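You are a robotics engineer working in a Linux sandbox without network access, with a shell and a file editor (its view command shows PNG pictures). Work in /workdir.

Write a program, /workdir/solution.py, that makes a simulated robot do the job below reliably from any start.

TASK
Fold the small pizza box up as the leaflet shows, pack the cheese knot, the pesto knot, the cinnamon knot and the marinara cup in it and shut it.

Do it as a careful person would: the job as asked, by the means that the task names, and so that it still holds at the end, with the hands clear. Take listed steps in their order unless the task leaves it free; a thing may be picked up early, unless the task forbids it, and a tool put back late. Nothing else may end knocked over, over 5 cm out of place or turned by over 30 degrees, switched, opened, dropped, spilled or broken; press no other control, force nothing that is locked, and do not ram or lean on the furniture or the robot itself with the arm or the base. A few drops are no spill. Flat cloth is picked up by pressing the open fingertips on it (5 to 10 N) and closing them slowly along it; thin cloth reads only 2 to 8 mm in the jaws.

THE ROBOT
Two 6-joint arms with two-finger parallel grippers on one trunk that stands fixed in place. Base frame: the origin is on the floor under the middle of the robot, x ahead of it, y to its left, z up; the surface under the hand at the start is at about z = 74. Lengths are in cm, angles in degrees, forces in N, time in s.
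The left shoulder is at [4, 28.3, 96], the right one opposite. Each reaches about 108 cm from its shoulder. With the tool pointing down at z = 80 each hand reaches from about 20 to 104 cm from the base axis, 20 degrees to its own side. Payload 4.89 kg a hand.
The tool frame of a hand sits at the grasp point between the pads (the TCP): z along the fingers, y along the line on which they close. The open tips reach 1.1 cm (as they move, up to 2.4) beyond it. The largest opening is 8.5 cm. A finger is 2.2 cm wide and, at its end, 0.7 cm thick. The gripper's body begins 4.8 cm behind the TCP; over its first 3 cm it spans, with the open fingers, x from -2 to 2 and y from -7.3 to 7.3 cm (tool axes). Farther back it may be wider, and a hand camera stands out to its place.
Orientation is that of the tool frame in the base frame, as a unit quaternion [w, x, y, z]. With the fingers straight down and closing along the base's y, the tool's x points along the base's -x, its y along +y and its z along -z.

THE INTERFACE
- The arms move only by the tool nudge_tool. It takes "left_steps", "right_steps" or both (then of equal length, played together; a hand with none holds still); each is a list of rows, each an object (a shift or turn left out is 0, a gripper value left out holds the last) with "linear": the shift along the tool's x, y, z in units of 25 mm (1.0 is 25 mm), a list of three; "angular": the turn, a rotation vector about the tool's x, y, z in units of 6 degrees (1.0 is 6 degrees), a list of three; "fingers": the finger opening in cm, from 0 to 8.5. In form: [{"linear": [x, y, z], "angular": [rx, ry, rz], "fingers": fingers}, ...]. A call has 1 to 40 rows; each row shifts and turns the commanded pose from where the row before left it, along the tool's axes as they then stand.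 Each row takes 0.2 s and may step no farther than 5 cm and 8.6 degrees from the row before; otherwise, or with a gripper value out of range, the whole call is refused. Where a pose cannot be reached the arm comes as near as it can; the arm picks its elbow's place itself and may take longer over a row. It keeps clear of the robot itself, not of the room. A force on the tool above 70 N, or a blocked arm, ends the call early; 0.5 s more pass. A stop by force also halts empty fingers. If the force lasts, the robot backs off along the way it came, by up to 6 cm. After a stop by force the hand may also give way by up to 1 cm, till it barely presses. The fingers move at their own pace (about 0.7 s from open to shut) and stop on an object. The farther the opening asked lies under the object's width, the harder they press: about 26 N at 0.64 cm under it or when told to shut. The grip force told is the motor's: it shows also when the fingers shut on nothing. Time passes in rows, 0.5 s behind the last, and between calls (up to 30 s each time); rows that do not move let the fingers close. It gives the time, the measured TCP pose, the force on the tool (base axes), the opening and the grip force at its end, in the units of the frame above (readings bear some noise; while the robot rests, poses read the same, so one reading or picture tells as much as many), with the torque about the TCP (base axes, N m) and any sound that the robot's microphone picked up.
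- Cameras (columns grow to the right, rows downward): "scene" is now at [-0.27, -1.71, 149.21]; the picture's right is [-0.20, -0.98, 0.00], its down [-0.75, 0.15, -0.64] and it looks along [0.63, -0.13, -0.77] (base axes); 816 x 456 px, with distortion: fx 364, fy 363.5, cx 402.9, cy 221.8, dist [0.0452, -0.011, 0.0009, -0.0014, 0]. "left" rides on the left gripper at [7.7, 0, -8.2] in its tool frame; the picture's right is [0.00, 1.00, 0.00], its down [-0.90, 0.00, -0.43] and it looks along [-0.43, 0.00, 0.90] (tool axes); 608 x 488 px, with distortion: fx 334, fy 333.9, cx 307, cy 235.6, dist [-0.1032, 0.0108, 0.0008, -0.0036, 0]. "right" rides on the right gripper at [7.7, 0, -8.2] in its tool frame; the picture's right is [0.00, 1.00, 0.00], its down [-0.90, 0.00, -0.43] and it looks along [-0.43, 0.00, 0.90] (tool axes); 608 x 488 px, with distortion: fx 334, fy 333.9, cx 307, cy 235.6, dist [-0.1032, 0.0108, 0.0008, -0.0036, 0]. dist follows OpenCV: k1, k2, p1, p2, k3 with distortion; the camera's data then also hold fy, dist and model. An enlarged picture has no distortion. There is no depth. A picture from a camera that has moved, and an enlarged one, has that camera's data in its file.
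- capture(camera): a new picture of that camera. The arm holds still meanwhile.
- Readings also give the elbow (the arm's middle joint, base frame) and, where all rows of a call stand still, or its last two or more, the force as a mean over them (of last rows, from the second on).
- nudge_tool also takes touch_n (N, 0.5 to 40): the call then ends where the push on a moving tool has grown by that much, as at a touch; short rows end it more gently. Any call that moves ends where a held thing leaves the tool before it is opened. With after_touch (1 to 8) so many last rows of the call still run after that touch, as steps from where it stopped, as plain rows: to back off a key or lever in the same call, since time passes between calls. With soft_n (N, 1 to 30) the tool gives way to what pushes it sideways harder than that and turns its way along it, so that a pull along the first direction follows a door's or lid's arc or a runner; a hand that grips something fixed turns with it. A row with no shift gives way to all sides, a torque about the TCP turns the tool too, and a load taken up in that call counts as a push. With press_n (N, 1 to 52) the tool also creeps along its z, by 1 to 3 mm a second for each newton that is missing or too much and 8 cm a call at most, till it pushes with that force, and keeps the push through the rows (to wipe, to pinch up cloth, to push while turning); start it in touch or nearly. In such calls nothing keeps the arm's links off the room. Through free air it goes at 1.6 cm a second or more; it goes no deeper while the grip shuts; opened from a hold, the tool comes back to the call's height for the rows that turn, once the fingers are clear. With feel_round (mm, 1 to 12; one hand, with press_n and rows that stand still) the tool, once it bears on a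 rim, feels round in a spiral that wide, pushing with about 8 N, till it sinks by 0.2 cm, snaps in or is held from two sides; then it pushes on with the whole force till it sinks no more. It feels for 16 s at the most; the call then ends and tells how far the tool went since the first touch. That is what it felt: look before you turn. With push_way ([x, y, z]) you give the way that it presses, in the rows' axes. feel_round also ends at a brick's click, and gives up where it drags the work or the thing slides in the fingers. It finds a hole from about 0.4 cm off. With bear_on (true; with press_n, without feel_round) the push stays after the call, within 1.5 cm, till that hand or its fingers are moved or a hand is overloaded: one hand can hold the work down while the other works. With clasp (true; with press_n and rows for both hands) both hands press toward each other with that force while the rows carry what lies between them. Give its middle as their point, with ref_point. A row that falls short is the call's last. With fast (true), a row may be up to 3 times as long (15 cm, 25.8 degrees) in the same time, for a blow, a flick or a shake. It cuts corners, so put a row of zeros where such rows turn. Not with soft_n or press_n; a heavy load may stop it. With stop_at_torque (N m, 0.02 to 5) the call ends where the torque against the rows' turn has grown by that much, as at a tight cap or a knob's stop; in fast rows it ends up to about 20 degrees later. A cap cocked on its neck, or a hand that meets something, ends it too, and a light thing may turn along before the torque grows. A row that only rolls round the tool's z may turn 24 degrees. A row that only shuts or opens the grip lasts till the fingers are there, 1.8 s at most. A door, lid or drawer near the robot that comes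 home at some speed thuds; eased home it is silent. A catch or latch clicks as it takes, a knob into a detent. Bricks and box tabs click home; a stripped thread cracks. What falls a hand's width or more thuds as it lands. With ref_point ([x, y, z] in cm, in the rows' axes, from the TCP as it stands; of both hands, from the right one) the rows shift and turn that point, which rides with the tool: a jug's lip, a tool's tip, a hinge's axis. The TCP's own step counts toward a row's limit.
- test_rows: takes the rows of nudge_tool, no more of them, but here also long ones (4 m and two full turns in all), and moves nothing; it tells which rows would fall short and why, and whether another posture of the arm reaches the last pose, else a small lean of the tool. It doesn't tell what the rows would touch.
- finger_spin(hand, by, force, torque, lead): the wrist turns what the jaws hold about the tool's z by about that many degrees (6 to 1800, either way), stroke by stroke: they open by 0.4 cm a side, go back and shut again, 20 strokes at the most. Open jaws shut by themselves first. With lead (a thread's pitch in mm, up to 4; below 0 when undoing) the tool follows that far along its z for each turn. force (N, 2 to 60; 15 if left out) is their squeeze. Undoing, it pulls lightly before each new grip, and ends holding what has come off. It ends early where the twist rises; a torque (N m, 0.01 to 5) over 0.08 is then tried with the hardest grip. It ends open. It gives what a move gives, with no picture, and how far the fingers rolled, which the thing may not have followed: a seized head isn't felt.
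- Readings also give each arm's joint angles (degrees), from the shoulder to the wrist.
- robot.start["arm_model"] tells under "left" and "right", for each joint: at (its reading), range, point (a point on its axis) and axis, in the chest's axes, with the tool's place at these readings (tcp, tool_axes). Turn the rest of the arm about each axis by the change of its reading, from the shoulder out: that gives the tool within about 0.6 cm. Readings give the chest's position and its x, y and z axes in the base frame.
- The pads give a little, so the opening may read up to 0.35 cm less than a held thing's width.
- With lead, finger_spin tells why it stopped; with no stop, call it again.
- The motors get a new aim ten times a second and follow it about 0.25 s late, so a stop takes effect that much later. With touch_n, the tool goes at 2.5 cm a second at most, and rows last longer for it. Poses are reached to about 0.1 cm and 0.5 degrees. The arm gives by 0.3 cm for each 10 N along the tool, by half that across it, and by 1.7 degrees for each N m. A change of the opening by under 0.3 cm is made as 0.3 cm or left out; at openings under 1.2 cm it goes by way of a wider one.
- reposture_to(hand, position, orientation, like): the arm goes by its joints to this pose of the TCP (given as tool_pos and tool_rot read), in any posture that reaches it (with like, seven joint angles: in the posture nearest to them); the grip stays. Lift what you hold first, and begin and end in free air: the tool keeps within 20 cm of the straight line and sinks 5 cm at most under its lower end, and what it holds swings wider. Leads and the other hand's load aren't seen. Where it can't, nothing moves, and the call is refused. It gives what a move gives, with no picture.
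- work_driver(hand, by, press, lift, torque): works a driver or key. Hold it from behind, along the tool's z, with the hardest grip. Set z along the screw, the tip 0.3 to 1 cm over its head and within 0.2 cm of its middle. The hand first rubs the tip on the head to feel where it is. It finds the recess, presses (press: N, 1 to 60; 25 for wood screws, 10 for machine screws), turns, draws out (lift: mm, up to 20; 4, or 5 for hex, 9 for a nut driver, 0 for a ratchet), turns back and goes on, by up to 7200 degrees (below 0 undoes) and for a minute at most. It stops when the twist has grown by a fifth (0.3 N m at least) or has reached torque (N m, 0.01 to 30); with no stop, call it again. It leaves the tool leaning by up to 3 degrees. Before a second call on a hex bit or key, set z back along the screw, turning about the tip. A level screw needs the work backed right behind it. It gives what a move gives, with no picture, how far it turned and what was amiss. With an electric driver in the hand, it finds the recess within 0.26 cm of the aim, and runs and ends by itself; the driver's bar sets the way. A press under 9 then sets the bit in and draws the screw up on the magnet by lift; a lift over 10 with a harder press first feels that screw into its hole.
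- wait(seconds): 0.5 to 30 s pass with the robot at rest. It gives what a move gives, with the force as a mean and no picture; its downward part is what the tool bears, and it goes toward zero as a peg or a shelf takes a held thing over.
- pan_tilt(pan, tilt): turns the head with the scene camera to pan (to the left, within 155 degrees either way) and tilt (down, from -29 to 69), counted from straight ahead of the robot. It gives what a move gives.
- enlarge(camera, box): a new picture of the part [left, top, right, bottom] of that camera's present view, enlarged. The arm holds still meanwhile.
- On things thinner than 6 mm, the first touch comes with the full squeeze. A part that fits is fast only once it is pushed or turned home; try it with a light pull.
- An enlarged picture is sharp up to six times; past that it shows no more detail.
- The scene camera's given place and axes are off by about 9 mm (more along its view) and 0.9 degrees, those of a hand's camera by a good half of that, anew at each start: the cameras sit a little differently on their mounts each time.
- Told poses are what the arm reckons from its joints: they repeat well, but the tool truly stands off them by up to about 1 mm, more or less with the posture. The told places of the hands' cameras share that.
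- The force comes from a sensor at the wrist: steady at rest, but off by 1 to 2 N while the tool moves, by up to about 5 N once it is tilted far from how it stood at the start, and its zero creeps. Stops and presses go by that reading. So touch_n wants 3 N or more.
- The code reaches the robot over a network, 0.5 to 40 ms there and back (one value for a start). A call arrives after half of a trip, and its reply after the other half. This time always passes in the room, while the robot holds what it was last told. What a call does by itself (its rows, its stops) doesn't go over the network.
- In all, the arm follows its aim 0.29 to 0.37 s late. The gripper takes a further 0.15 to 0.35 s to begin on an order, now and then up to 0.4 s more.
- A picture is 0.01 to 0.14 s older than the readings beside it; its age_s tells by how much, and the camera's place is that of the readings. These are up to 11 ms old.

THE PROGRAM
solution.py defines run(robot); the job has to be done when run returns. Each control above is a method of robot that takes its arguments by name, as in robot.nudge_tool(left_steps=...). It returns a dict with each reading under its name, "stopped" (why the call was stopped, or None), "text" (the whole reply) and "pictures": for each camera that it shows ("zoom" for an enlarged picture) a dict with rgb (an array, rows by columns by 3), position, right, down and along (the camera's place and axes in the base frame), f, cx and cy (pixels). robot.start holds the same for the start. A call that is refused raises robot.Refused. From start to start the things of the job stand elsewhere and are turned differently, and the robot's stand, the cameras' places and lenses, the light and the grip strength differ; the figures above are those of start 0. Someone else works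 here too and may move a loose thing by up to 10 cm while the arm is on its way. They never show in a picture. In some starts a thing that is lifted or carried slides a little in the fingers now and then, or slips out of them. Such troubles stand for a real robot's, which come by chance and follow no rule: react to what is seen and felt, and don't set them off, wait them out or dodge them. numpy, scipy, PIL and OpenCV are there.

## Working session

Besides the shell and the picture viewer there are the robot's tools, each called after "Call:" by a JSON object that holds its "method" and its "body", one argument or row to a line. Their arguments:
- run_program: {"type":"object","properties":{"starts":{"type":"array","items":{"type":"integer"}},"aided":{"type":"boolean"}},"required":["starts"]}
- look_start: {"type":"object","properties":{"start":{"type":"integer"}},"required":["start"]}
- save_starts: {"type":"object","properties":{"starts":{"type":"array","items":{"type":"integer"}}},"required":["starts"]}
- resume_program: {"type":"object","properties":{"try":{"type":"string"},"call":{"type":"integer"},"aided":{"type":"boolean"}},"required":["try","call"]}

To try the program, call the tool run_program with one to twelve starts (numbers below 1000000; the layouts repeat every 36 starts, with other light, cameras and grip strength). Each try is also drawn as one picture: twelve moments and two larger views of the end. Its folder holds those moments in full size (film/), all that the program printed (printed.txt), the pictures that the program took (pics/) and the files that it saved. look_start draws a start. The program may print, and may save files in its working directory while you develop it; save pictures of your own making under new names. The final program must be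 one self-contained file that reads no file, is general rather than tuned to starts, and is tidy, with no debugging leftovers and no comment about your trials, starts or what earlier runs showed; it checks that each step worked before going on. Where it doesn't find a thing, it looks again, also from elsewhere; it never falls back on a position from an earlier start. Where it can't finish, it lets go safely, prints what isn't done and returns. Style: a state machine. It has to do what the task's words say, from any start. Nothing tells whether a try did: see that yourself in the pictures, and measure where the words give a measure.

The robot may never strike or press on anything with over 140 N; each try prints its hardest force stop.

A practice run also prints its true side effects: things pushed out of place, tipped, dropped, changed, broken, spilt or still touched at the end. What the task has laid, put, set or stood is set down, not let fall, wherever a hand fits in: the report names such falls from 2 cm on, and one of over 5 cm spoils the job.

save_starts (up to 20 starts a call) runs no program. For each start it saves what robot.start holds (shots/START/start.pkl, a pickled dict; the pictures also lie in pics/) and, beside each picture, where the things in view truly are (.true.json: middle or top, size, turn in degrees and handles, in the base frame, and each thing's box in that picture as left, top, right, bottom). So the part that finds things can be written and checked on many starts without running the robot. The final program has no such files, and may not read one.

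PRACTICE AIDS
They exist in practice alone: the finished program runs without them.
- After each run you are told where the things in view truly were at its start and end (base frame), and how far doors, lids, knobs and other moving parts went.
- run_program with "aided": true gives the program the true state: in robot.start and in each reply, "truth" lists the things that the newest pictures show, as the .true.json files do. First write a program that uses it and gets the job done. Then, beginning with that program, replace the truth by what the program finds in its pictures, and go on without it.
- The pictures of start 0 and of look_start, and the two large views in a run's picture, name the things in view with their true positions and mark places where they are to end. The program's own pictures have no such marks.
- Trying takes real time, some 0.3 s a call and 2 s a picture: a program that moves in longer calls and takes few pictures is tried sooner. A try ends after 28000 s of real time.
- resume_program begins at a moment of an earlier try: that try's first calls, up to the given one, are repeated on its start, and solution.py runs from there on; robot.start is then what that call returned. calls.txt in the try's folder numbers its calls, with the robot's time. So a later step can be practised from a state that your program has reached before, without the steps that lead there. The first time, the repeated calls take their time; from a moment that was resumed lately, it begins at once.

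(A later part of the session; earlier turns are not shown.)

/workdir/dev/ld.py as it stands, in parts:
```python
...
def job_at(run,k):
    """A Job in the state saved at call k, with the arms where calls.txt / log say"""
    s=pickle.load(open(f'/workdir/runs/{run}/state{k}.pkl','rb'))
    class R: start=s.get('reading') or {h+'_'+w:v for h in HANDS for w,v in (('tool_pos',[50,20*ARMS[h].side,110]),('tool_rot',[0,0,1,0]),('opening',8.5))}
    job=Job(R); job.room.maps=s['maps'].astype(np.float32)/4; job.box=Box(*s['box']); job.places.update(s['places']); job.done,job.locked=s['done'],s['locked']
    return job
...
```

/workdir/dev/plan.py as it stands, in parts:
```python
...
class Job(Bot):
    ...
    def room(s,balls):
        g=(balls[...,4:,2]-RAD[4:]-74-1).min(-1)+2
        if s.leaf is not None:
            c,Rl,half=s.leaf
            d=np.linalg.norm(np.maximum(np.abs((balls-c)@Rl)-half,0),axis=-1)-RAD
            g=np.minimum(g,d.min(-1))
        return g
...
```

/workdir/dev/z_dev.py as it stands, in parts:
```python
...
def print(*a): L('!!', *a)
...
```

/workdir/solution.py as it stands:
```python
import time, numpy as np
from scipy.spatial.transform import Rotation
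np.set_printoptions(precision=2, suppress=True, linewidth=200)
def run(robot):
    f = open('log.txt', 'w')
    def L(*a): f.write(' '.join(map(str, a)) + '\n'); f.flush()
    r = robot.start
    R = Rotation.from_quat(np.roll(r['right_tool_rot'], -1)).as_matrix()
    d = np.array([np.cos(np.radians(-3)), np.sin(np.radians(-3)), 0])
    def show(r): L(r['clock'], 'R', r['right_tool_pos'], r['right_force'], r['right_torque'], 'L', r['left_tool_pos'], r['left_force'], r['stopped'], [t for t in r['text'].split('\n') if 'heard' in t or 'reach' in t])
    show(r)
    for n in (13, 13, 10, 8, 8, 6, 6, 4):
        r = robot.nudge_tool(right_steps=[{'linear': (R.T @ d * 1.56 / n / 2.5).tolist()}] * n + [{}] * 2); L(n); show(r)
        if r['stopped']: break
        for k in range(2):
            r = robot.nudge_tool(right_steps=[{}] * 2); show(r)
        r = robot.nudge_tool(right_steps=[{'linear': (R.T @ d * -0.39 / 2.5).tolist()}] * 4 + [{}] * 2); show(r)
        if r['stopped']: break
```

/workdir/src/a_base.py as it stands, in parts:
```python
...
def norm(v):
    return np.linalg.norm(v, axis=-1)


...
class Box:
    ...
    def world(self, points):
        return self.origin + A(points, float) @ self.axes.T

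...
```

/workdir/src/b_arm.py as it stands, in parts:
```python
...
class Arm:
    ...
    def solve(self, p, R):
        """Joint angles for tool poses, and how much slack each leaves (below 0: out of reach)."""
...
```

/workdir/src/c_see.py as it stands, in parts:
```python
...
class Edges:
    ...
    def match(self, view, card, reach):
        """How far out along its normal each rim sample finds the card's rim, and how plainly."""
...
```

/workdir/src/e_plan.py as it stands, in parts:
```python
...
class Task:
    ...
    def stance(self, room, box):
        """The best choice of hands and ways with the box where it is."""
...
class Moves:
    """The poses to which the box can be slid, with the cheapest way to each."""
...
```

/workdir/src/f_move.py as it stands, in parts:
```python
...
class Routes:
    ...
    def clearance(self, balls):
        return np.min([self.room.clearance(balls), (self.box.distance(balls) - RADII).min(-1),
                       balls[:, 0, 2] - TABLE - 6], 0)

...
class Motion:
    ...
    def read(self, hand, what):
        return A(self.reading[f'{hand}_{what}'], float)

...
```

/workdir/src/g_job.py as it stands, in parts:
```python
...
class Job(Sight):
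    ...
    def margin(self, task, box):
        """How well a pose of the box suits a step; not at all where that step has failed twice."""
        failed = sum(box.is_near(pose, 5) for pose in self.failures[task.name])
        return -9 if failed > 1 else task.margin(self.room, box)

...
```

```bash
cd /workdir && grep "^==" runs/051_start81/log.txt | head -6; grep "^==" runs/046_start9/log.txt | head -5; cat > /tmp/t3.py <<'E'
exec(open('/workdir/dev/ld.py').read())
def detail(job,task,box):
    st=task.stance(job.room,box)
    if st.worker is None: return 'none'
    def balls(h,way):
        p=A([box.world(A(t))-(box.axes@R)[:,2]*TIP for t,R in way]); R=A([box.axes@R for t,R in way]); q,s=ARMS[h].solve(p,R); b=ARMS[h].balls(q); return b,s.min(),job.room.clearance(b).min()
    w,sw,cw=balls(st.worker,st.work); h,sh,ch=balls(OTHER[st.worker],st.hold)
    d=(norm(w[:,:,None]-h[0])-RADII[:,None]-RADII).min(0); i,j=np.unravel_index(d.argmin(),d.shape)
    return f"m {st.margin:.2f} {st.worker} slack {sw:.1f} {sh:.1f} clear {cw:.1f} {ch:.1f} raw gap {d.min():.2f} ({i},{j})"
import glob
for run in ('051_start81','046_start9','051_start89','051_start102'):
    l=[x for x in open(f'/workdir/runs/{run}/log.txt') if x.startswith('==')]
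    k=[i for i,x in enumerate(l) if 'right side' in x][0]
    n=int(re.match(r'== \[(\d+)',l[k-1])[1]); job=job_at(run,n); task=job.groups[0][0]
    for pad in (0,0.3,0.6):
        BERTHS[:]=RADII+pad*(np.arange(len(RADII))>=len(HAND_BALLS))
        M=Moves(job.room,job.box,True); nodes=np.flatnonzero(np.isfinite(M.costs))
        ms=A([task.margin(job.room,job.box.at(M.poses[k])) for k in nodes]); o=np.argsort(-ms)[:3]
        print(run,pad,len(nodes),(ms>0.7).sum(),(ms>0).sum())
        for k in o: print('    ',M.poses[nodes[k]],detail(job,task,job.box.at(M.poses[nodes[k]])))
E
OMP_NUM_THREADS=1 python3 /tmp/t3.py
```

```text
== [23] t=38.2 fold_panel left side box [  36.59  -57.85 -177.76]
== [48] t=99.0 slide_box  box [  36.47  -57.18 -178.72]
== [57] t=121.0 fold_panel right side box [  48.44  -54.12 -178.73]
== [81] t=175.5 slide_box  box [  48.92  -53.44 -176.89]
== [91] t=209.7 fold_ear left front ear box [  36.8   -80.99 -356.92]
== [108] t=255.2 fold_ear right back ear box [  37.36  -80.85 -355.8 ]
== [21] t=37.3 fold_panel left side box [  36.59  -57.77 -177.76]
== [48] t=99.8 slide_box  box [  36.32  -57.08 -179.06]
== [58] t=124.3 fold_panel right side box [  42.41  -60.26 -168.88]
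== [84] t=182.6 fold_ear right back ear box [  42.67  -59.35 -167.01]
== [103] t=223.1 slide_box  box [  42.88  -59.24 -166.27]
051_start81 0 966 3 8
     [  48.47  -54.18 -178.72] m 1.64 right slack 1.6 3.1 clear 6.6 2.9 raw gap 3.23 (6,7)
     [  42.47  -60.18 -168.72] m 1.50 right slack 2.2 1.5 clear 6.6 2.9 raw gap 3.23 (6,7)
     [ 48.47 -57.18 171.28] m 0.86 right slack 1.9 0.9 clear 6.6 4.4 raw gap 3.66 (7,6)
051_start81 0.3 966 3 8
     [  48.47  -54.18 -178.72] m 1.64 right slack 1.6 3.1 clear 6.6 2.9 raw gap 3.23 (6,7)
     [  42.47  -60.18 -168.72] m 1.50 right slack 2.2 1.5 clear 6.6 2.9 raw gap 3.23 (6,7)
     [ 48.47 -57.18 171.28] m 0.86 right slack 1.9 0.9 clear 6.6 4.4 raw gap 3.66 (7,6)
051_start81 0.6 966 3 8
     [  48.47  -54.18 -178.72] m 1.64 right slack 1.6 3.1 clear 6.6 2.9 raw gap 3.23 (6,7)
     [  42.47  -60.18 -168.72] m 1.50 right slack 2.2 1.5 clear 6.6 2.9 raw gap 3.23 (6,7)
     [ 48.47 -57.18 171.28] m 0.86 right slack 1.9 0.9 clear 6.6 4.4 raw gap 3.66 (7,6)
046_start9 0 1451 3 8
     [  42.32  -60.08 -169.06] m 1.50 right slack 2.0 1.6 clear 6.6 2.9 raw gap 3.23 (6,7)
     [  48.32  -54.08 -179.06] m 1.41 right slack 1.4 3.2 clear 6.6 2.9 raw gap 3.23 (6,7)
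     [ 48.32 -57.08 170.94] m 0.99 right slack 1.7 1.0 clear 6.6 4.4 raw gap 3.66 (7,6)
046_start9 0.3 1451 3 8
     [  42.32  -60.08 -169.06] m 1.50 right slack 2.0 1.6 clear 6.6 2.9 raw gap 3.23 (6,7)
     [  48.32  -54.08 -179.06] m 1.41 right slack 1.4 3.2 clear 6.6 2.9 raw gap 3.23 (6,7)
     [ 48.32 -57.08 170.94] m 0.99 right slack 1.7 1.0 clear 6.6 4.4 raw gap 3.66 (7,6)
046_start9 0.6 1451 3 8
     [  42.32  -60.08 -169.06] m 1.50 right slack 2.0 1.6 clear 6.6 2.9 raw gap 3.23 (6,7)
     [  48.32  -54.08 -179.06] m 1.41 right slack 1.4 3.2 clear 6.6 2.9 raw gap 3.23 (6,7)
     [ 48.32 -57.08 170.94] m 0.99 right slack 1.7 1.0 clear 6.6 4.4 raw gap 3.66 (7,6)
051_start89 0 5225 26 32
     [ 47.6  -55.82 192.25] m 3.00 right slack 3.7 3.5 clear 6.6 4.5 raw gap 5.55 (10,10)
     [ 47.6  -55.82 202.25] m 2.95 right slack 6.1 4.3 clear 6.6 2.9 raw gap 7.26 (7,7)
     [ 44.6  -55.82 202.25] m 2.95 right slack 3.6 5.5 clear 6.6 2.9 raw gap 7.26 (6,7)
051_start89 0.3 5225 24 32
     [ 47.6  -55.82 192.25] m 3.00 right slack 3.7 3.5 clear 6.6 4.5 raw gap 5.55 (10,10)
     [ 47.6  -55.82 202.25] m 2.95 right slack 6.1 4.3 clear 6.6 2.9 raw gap 7.26 (7,7)
     [ 44.6  -55.82 202.25] m 2.95 right slack 3.6 5.5 clear 6.6 2.9 raw gap 7.26 (6,7)
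051_start89 0.6 5225 23 30
     [ 47.6  -55.82 192.25] m 3.00 right slack 3.7 3.5 clear 6.6 4.5 raw gap 5.55 (10,10)
     [ 47.6  -55.82 202.25] m 2.95 right slack 6.1 4.3 clear 6.6 2.9 raw gap 7.26 (7,7)
     [ 44.6  -55.82 202.25] m 2.95 right slack 3.6 5.5 clear 6.6 2.9 raw gap 7.26 (6,7)
051_start102 0 1244 15 29
     [  42.52  -59.4  -154.34] m 2.23 right slack 5.6 2.9 clear 6.6 2.9 raw gap 3.23 (6,7)
     [ 51.52 -50.4  165.66] m 2.00 right slack 2.8 4.5 clear 6.6 4.5 raw gap 3.66 (7,6)
     [  42.52  -59.4  -164.34] m 2.00 right slack 2.8 2.6 clear 6.6 2.9 raw gap 3.23 (6,7)
051_start102 0.3 1244 14 28
     [ 51.52 -50.4  165.66] m 2.00 right slack 2.8 4.5 clear 6.6 4.5 raw gap 3.66 (7,6)
     [  45.52  -56.4  -164.34] m 2.00 right slack 3.1 4.2 clear 6.6 2.9 raw gap 3.23 (6,7)
     [  42.52  -59.4  -164.34] m 2.00 right slack 2.8 2.6 clear 6.6 2.9 raw gap 3.23 (6,7)
051_start102 0.6 1244 14 28
     [ 51.52 -50.4  165.66] m 2.00 right slack 2.8 4.5 clear 6.6 4.5 raw gap 3.66 (7,6)
     [  45.52  -56.4  -164.34] m 2.00 right slack 3.1 4.2 clear 6.6 2.9 raw gap 3.23 (6,7)
     [  42.52  -59.4  -164.34] m 2.00 right slack 2.8 2.6 clear 6.6 2.9 raw gap 3.23 (6,7)
```

```bash
cd /workdir && ls -la src dev && wc -l src/*.py && cat dev/mk.py
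```

```text
dev:
total 212
drwxr-xr-x 2 agent agent  4096 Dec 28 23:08 .
drwxr-xr-x 9 agent agent  4096 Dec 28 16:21 ..
-rwxr-xr-x 1 agent agent   754 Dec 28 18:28 br.py
-rw-r--r-- 1 agent agent  1254 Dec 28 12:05 e1.py
-rw-r--r-- 1 agent agent  2185 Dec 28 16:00 e10.py
-rw-r--r-- 1 agent agent  3045 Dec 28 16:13 e11.py
-rw-r--r-- 1 agent agent  1194 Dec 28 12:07 e2.py
-rw-r--r-- 1 agent agent  1231 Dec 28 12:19 e3.py
-rw-r--r-- 1 agent agent   467 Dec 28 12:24 e4.py
-rw-r--r-- 1 agent agent  1605 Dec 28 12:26 e5.py
-rw-r--r-- 1 agent agent  1129 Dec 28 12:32 e6.py
-rw-r--r-- 1 agent agent   308 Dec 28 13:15 e7.py
-rw-r--r-- 1 agent agent   402 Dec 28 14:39 e8.py
-rw-r--r-- 1 agent agent   100 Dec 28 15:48 e9.py
-rw-r--r-- 1 agent agent   283 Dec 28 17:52 ed.py
-rw-r--r-- 1 agent agent  1412 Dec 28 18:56 explain.py
-rw-r--r-- 1 agent agent   588 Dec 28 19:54 grips.py
-rw-r--r-- 1 agent agent   813 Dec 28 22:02 grips2.py
-rw-r--r-- 1 agent agent   584 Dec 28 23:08 gx.py
-rw-r--r-- 1 agent agent  2930 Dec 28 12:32 kin.py
-rwxr-xr-x 1 agent agent   561 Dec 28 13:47 last.sh
-rw-r--r-- 1 agent agent  3089 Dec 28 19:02 ld.py
-rwxr-xr-x 1 agent agent   334 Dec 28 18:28 lg.sh
-rw-r--r-- 1 agent agent  3406 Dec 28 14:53 lib.py
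-rw-r--r-- 1 agent agent     0 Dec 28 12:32 log.txt
-rw-r--r-- 1 agent agent   399 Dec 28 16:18 m1.py
-rw-r--r-- 1 agent agent  1565 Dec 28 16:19 m2.py
-rwxr-xr-x 1 agent agent   699 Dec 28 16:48 mk.py
-rwxr-xr-x 1 agent agent   104 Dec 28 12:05 mk.sh
-rw-r--r-- 1 agent agent  3879 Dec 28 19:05 mock.py
-rw-r--r-- 1 agent agent 17155 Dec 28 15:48 plan.py
-rw-r--r-- 1 agent agent   981 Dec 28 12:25 rect.py
-rw-r--r-- 1 agent agent   827 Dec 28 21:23 roll.py
-rwxr-xr-x 1 agent agent   581 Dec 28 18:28 sh.sh
-rw-r--r-- 1 agent agent   947 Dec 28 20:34 t1.py
-rw-r--r-- 1 agent agent   976 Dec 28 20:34 t2.py
-rw-r--r-- 1 agent agent   607 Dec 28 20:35 t3.py
-rw-r--r-- 1 agent agent   458 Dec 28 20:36 t4.py
-rw-r--r-- 1 agent agent   795 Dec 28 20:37 t5.py
-rw-r--r-- 1 agent agent   318 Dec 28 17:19 t6.py
-rw-r--r-- 1 agent agent   464 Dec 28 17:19 t7.py
-rw-r--r-- 1 agent agent   792 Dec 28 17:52 t8.py
-rw-r--r-- 1 agent agent   675 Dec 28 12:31 tk.py
-rw-r--r-- 1 agent agent  1675 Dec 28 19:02 tm.py
-rw-r--r-- 1 agent agent   949 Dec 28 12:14 tv.py
-rw-r--r-- 1 agent agent  1297 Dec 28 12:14 vis.py
-rw-r--r-- 1 agent agent  1713 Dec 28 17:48 x1.py
-rw-r--r-- 1 agent agent  1685 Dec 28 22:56 x_grip.py
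-rw-r--r-- 1 agent agent  5924 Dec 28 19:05 z_dev.py

src:
total 120
drwxr-xr-x 2 agent agent  4096 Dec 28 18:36 .
drwxr-xr-x 9 agent agent  4096 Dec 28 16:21 ..
-rw-r--r-- 1 agent agent  6717 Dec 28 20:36 a_base.py
-rw-r--r-- 1 agent agent  4607 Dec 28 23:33 b_arm.py
-rw-r--r-- 1 agent agent 13227 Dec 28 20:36 c_see.py
-rw-r--r-- 1 agent agent  8446 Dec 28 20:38 d_room.py
-rw-r--r-- 1 agent agent 22762 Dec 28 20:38 e_plan.py
-rw-r--r-- 1 agent agent 15348 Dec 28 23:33 f_move.py
-rw-r--r-- 1 agent agent 25196 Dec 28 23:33 g_job.py
  185 src/a_base.py
   90 src/b_arm.py
  251 src/c_see.py
  168 src/d_room.py
  445 src/e_plan.py
  309 src/f_move.py
  502 src/g_job.py
 1950 total
#!/usr/bin/env python3
# usage: mk.py [final] [o=1] [stop=name] [resume=runs/040_start0/state123.pkl]
import sys,glob,base64,zlib,py_compile
a=dict(x.split('=',1) if '=' in x else (x,1) for x in sys.argv[1:])
s=''.join(open(f).read() for f in sorted(glob.glob('/workdir/src/[a-y]_*.py')))
if 'final' not in a:
    r=base64.b64encode(zlib.compress(open(a['resume'],'rb').read(),9)).decode() if 'resume' in a else ''
    s+=f"\n\nOVERRIDE={a.get('o',0)}\nSTOP={a.get('stop')!r}\nRESUME={r!r}\n"+open('/workdir/dev/z_dev.py').read()+(open(a['extra']).read() if 'extra' in a else '')
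open('/workdir/solution.py','w').write(s); py_compile.compile('/workdir/solution.py',doraise=True); print('ok',len(s))
```

```bash
cd /workdir && cat src/a_base.py src/b_arm.py
```

```text
"""Fold a small pizza box, pack three knots and a sauce cup into it and shut it.

Lengths are in cm, angles in degrees, forces in N. The box frame has its origin on the table
under the middle of the box's base, x towards its right side, y towards its lid and z up.
"""
import heapq
import re
from collections import defaultdict, namedtuple
from contextlib import suppress
from functools import lru_cache, partial
from itertools import groupby, product

import cv2
import numpy as np
from scipy import ndimage, sparse
from scipy.optimize import linear_sum_assignment
from scipy.sparse.csgraph import dijkstra
from scipy.spatial.transform import Rotation

A = np.array
X, Y, UP = np.eye(3)
TABLE = 74.0
HANDS = ('left', 'right')
OTHER = {'left': 'right', 'right': 'left'}


class Trouble(Exception):
    """A step did not work out as it should."""


class Blocked(Trouble):
    """There is no free way for the arms; nothing has moved."""


# ---------------------------------------------------------------------------------- geometry

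def sin(degrees):
    return np.sin(np.radians(degrees))


def cos(degrees):
    return np.cos(np.radians(degrees))


def dot(a, b):
    return (a * b).sum(-1)


def norm(v):
    return np.linalg.norm(v, axis=-1)


def unit(v):
    return v / (norm(v)[..., None] + 1e-12)


def wrap(degrees):
    return (degrees + 180) % 360 - 180


def heading(degrees):
    return A([cos(degrees), sin(degrees), 0.0])


def azimuth(v):
    return np.degrees(np.arctan2(v[1], v[0]))


def rot(axis, degrees):
    x, y, z = axis
    cross = A([[0, -z, y], [z, 0, -x], [-y, x, 0]])
    return np.eye(3) + sin(degrees) * cross + (1 - cos(degrees)) * cross @ cross


def angle_between(R0, R1):
    return np.degrees(np.arccos(np.clip((np.trace(R0.T @ R1) - 1) / 2, -1, 1)))


def down(yaw, lean=0, toward=0):
    """Tool pointing down with its x along `yaw`, its body leaning to the azimuth `toward`."""
    return rot(heading(toward + 90), lean) @ rot(UP, yaw) @ np.diag([1.0, -1, -1])


# --------------------------------------------------------------------------------- the blank

CARD = 0.3
Panel = namedtuple('Panel', 'parent hinge out outline')


def cut_blank():
    """The panels as they lie flat: parent, a point on the crease, outward azimuth, outline."""
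    def band(y0, half0, y1, half1):
        return [(-half0, y0), (half0, y0), (half1, y1), (-half1, y1)]

    panels = {
        'base': (None, (0, 0), 0, band(-9.65, 9.15, 9.65, 9.15)),
        'front wall': ('base', (0, -9.65), -90, band(-9.65, 9.15, -14.7, 9.15)),
        'wall top': ('front wall', (0, -14.7), -90, band(-14.7, 8.8, -15.45, 8.8)),
        'inner wall': ('wall top', (0, -15.45), -90, band(-15.45, 8.8, -20.15, 8.6)),
        'back wall': ('base', (0, 9.65), 90, band(9.65, 9.0, 14.75, 9.0)),
        'lid': ('back wall', (0, 14.75), 90, band(14.75, 8.65, 33.1, 8.65)),
        'flap': ('lid', (0, 33.1), 90, band(33.1, 8.2, 37.35, 7.05)),
    }
    side = A([(9.15, -9.35), (14.25, -9.35), (14.25, 9.35), (9.15, 9.35)])
    ear = A([(9.35, 9.35), (14.05, 9.35), (14.05, 13.15), (13.1, 15.18), (9.35, 15.18)])
    wing = A([(8.65, 15.3), (10.3, 16.2), (12, 18.2), (13, 20.2), (13, 30.85), (8.65, 32.4)])
    for hand, sx in (('right', 1), ('left', -1)):
        panels[f'{hand} side'] = ('base', (9.15 * sx, 0), 90 - 90 * sx, side * (sx, 1))
        panels[f'{hand} wing'] = ('lid', (8.65 * sx, 25.5), 90 - 90 * sx, wing * (sx, 1))
        for end, sy in (('front', -1), ('back', 1)):
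            panels[f'{hand} {end} ear'] = (f'{hand} side', (11.7 * sx, 9.35 * sy), 90 * sy,
                                           ear * (sx, sy))
    blank = {}
    for name, (parent, hinge, out, outline) in panels.items():
        outline = A(outline, float)
        if cv2.contourArea(outline.astype(np.float32), oriented=True) < 0:
            outline = outline[::-1]
        blank[name] = Panel(parent, A([*hinge, CARD / 2]), out,
                            np.c_[outline, np.full(len(outline), CARD / 2)])
    return blank


BLANK = cut_blank()


class Box:
    """Where the box lies and how far each of its panels is folded."""

    def __init__(self, pose=(0, 0, 0), folds=()):
        self.pose = A(pose, float)
        self.folds = {**dict.fromkeys(BLANK, 0.0), **dict(folds)}
        self.origin = A([pose[0], pose[1], TABLE])
        self.axes = rot(UP, pose[2])
        self.frames = {}
        for name, panel in BLANK.items():
            R, t = self.frames[panel.parent] if panel.parent else (self.axes, self.origin)
            bend = rot(heading(panel.out - 90), self.folds[name])
            self.frames[name] = R @ bend, t + R @ (panel.hinge - bend @ panel.hinge)

    def at(self, pose):
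        return Box(pose, self.folds)

    def folded(self, folds):
        return Box(self.pose, {**self.folds, **folds})

    def is_near(self, pose, within):
        return norm(np.r_[(self.pose - pose)[:2], wrap(self.pose[2] - pose[2]) * 0.3]) < within

    def world(self, points):
        return self.origin + A(points, float) @ self.axes.T

    def local(self, points):
        return (points - self.origin) @ self.axes

    def corners(self, name):
        R, t = self.frames[name]
        return BLANK[name].outline @ R.T + t

    def distance(self, points):
        """From points to the nearest panel that stands off the table."""
        nearest = np.full(points.shape[:-1], 99.0)
        for name, (R, t) in self.frames.items():
            if self.corners(name)[:, 2].max() > TABLE + 1:
                outline, flat = BLANK[name].outline, (points - t) @ R
                gap = norm(flat - np.clip(flat, outline.min(0), outline.max(0))) - CARD / 2
                nearest = np.minimum(nearest, gap)
        return nearest

    def outline(self):
        """Points along the edges of all panels, in the box frame."""
        rings = [self.corners(name) for name in BLANK]
        return self.local(np.concatenate([ring + (np.roll(ring, 1, 0) - ring) * k / 4
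                                          for ring in rings for k in range(4)]))

    def pierced(self, eye, points):
        """For each panel, at what share of the way from the eye to each point the ray meets it."""
        shares = []
        for name, (R, t) in self.frames.items():
            outline = BLANK[name].outline
            start, ray = (eye - t) @ R, (points - eye) @ R
            share = (CARD / 2 - start[2]) / np.where(abs(ray[:, 2]) < 1e-6, 1e-6, ray[:, 2])
            outward = np.cross(np.roll(outline, -1, 0) - outline, UP)
            inside = ((start + ray * share[:, None]) @ outward.T < dot(outline, outward)).all(1)
            shares.append(np.where(inside & (share > 0), share, np.inf))
        return A(shares)


# ---------------------------------------------------------------------------------- the arms

TIP = 2.37
HAND_BALLS = A([
    [0, 0, 1.3, 1.1], [0, 0, -0.6, 1.3], [0, 1.2, -2.8, 1.7], [0, -1.2, -2.8, 1.7],
    [0, 3, -5.2, 2], [0, -3, -5.2, 2], [0, 4.3, -7.2, 2.1], [0, -4.3, -7.2, 2.1],
    [0, 0, -8.5, 3.8], [0, 0, -12, 4.3], [8.2, 0, -9.2, 2.2], [5.5, 0, -11, 1.5],
    [-5, 0, -11, 2.2], [0, 0, -16.5, 4.2], [0, 0, -20.5, 4.2], [0, 0, -24, 4.8], [0, 0, -27, 4.5]])
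SPREAD = A([0.5, -0.5, 0.42, -0.42, 0.28, -0.28, 0.15, -0.15] + [0] * 9)
RADII = np.r_[HAND_BALLS[:, 3], 4.5, 4.5, 4.5, 4.3, 4.5, 4.5, 4.2, 4.2, 4.4, 4.8, 5.5, 6.5,
              6.5, 6.5, 5.5, 5.5, 5.5, 5.5, 7]
BERTHS = RADII + 0.6 * (np.arange(len(RADII)) >= len(HAND_BALLS))  # the links keep wider of the other arm


def tip_length(opening):
    """How far the fingertips reach beyond the TCP."""
    return float(np.interp(opening, [2, 3.5, 5, 6.5, 7.5, 8.5], [TIP, 2.28, 2.08, 1.72, 1.42, 1.05]))


def hand_balls(p, R, opening=0):
    centres = HAND_BALLS[:, :3] + np.outer(SPREAD * opening, Y)
    return p[..., None, :] + centres @ np.swapaxes(R, -1, -2)


def ball_gap(a, b, some=slice(None)):
    """The gap between two arms, each given as its row of balls, of which `some` are looked at."""
    a, b = a[..., some, :], b[..., some, :]
    square = dot(a, a)[..., :, None] + dot(b, b)[..., None, :] - 2 * a @ np.swapaxes(b, -1, -2)
    return (np.sqrt(np.maximum(square, 0)) - BERTHS[some, None] - BERTHS[some]).min((-1, -2))


class Arm:
    """Closed-form kinematics of one arm with its elbow up, and its shape as a row of balls."""
    UPPER, FORE, OFFSET, LINK, TOOL = 42.5, 39.2, 13.4, 10.0, 24.2
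    LIMITS = A([[-170, 170], [-95, 112], [2, 170], [-66, 273], [20, 160], [-175, 175]])

    def __init__(self, hand):
        self.side = 1 if hand == 'left' else -1
        self.base = A([6.0, 42 * self.side, 96])

    def plane(self, q1):
        c, s = np.cos(q1), np.sin(q1)
        return np.stack([c, -self.side * s, 0 * c], -1), np.stack([-s, -self.side * c, 0 * c], -1)

    def solve(self, p, R):
        """Joint angles for tool poses, and how much slack each leaves (below 0: out of reach)."""
        z = R[..., 2]
        wrist = p - self.TOOL * z - self.base
        radius = np.maximum(norm(wrist[..., :2]), self.OFFSET + 1e-3)
        q1 = np.arctan2(-self.side * wrist[..., 1], wrist[..., 0]) - np.arcsin(self.OFFSET / radius)
        u, v = self.plane(q1)
        pitch = np.arctan2(dot(z, u), -z[..., 2])
        q5 = np.arccos(np.clip(dot(z, v), -1, 1))
        out = dot(wrist, u) - self.LINK * np.cos(pitch)
        up = wrist[..., 2] - self.LINK * np.sin(pitch)
        span = np.hypot(out, up)
        q3 = np.arccos(np.clip((span ** 2 - self.UPPER ** 2 - self.FORE ** 2)
                               / (2 * self.UPPER * self.FORE), -1, 1))
        q2 = np.arctan2(out, up) - np.arctan2(self.FORE * np.sin(q3),
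                                              self.UPPER + self.FORE * np.cos(q3))
        w = u * np.cos(pitch)[..., None] + UP * np.sin(pitch)[..., None]
        q6 = np.arctan2(-self.side * dot(R[..., 1], w), -dot(R[..., 0], w))
        q = np.degrees(np.stack([q1, q2, q3, pitch + q2 + q3, q5, q6], -1))
        within = np.minimum(q - self.LIMITS[:, 0], self.LIMITS[:, 1] - q).min(-1)
        reach = np.min([self.UPPER + self.FORE - span, span - 14.8, radius - 22], 0)
        return q, np.where(reach < 0, reach, np.minimum(reach, within / 3))

    def chain(self, q):
        q1, q2, q3, q4, q5, q6 = np.moveaxis(np.radians(q)[..., None], -2, 0)
        u, v = self.plane(q1[..., 0])
        elbow = self.base + self.UPPER * (u * np.sin(q2) + UP * np.cos(q2))
        fore = elbow + self.FORE * (u * np.sin(q2 + q3) + UP * np.cos(q2 + q3))
        pitch = q4 - q2 - q3
        w = u * np.cos(pitch) + UP * np.sin(pitch)
        z = (u * np.sin(pitch) - UP * np.cos(pitch)) * np.sin(q5) + v * np.cos(q5)
        x = -w * np.cos(q6) + np.cross(z, w) * np.sin(q6) * self.side
        wrist = fore + self.OFFSET * v + self.LINK * w
        links = [wrist - k * w for k in (5, 10, 13)] + [fore + k * v for k in (6.5, 0, -2)]
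        links += [fore + (elbow - fore) * k / 6 for k in range(1, 7)] + [elbow + 7 * v]
        links += [elbow + 13.8 * v + (self.base - elbow) * k / 5 for k in range(6)]
        return wrist + self.TOOL * z, np.stack([x, np.cross(z, x), z], -1), np.stack(links, -2)

    def balls(self, q, opening=0):
        p, R, links = self.chain(q)
        return np.concatenate([hand_balls(p, R, opening), links], -2)


ARMS = {hand: Arm(hand) for hand in HANDS}
```

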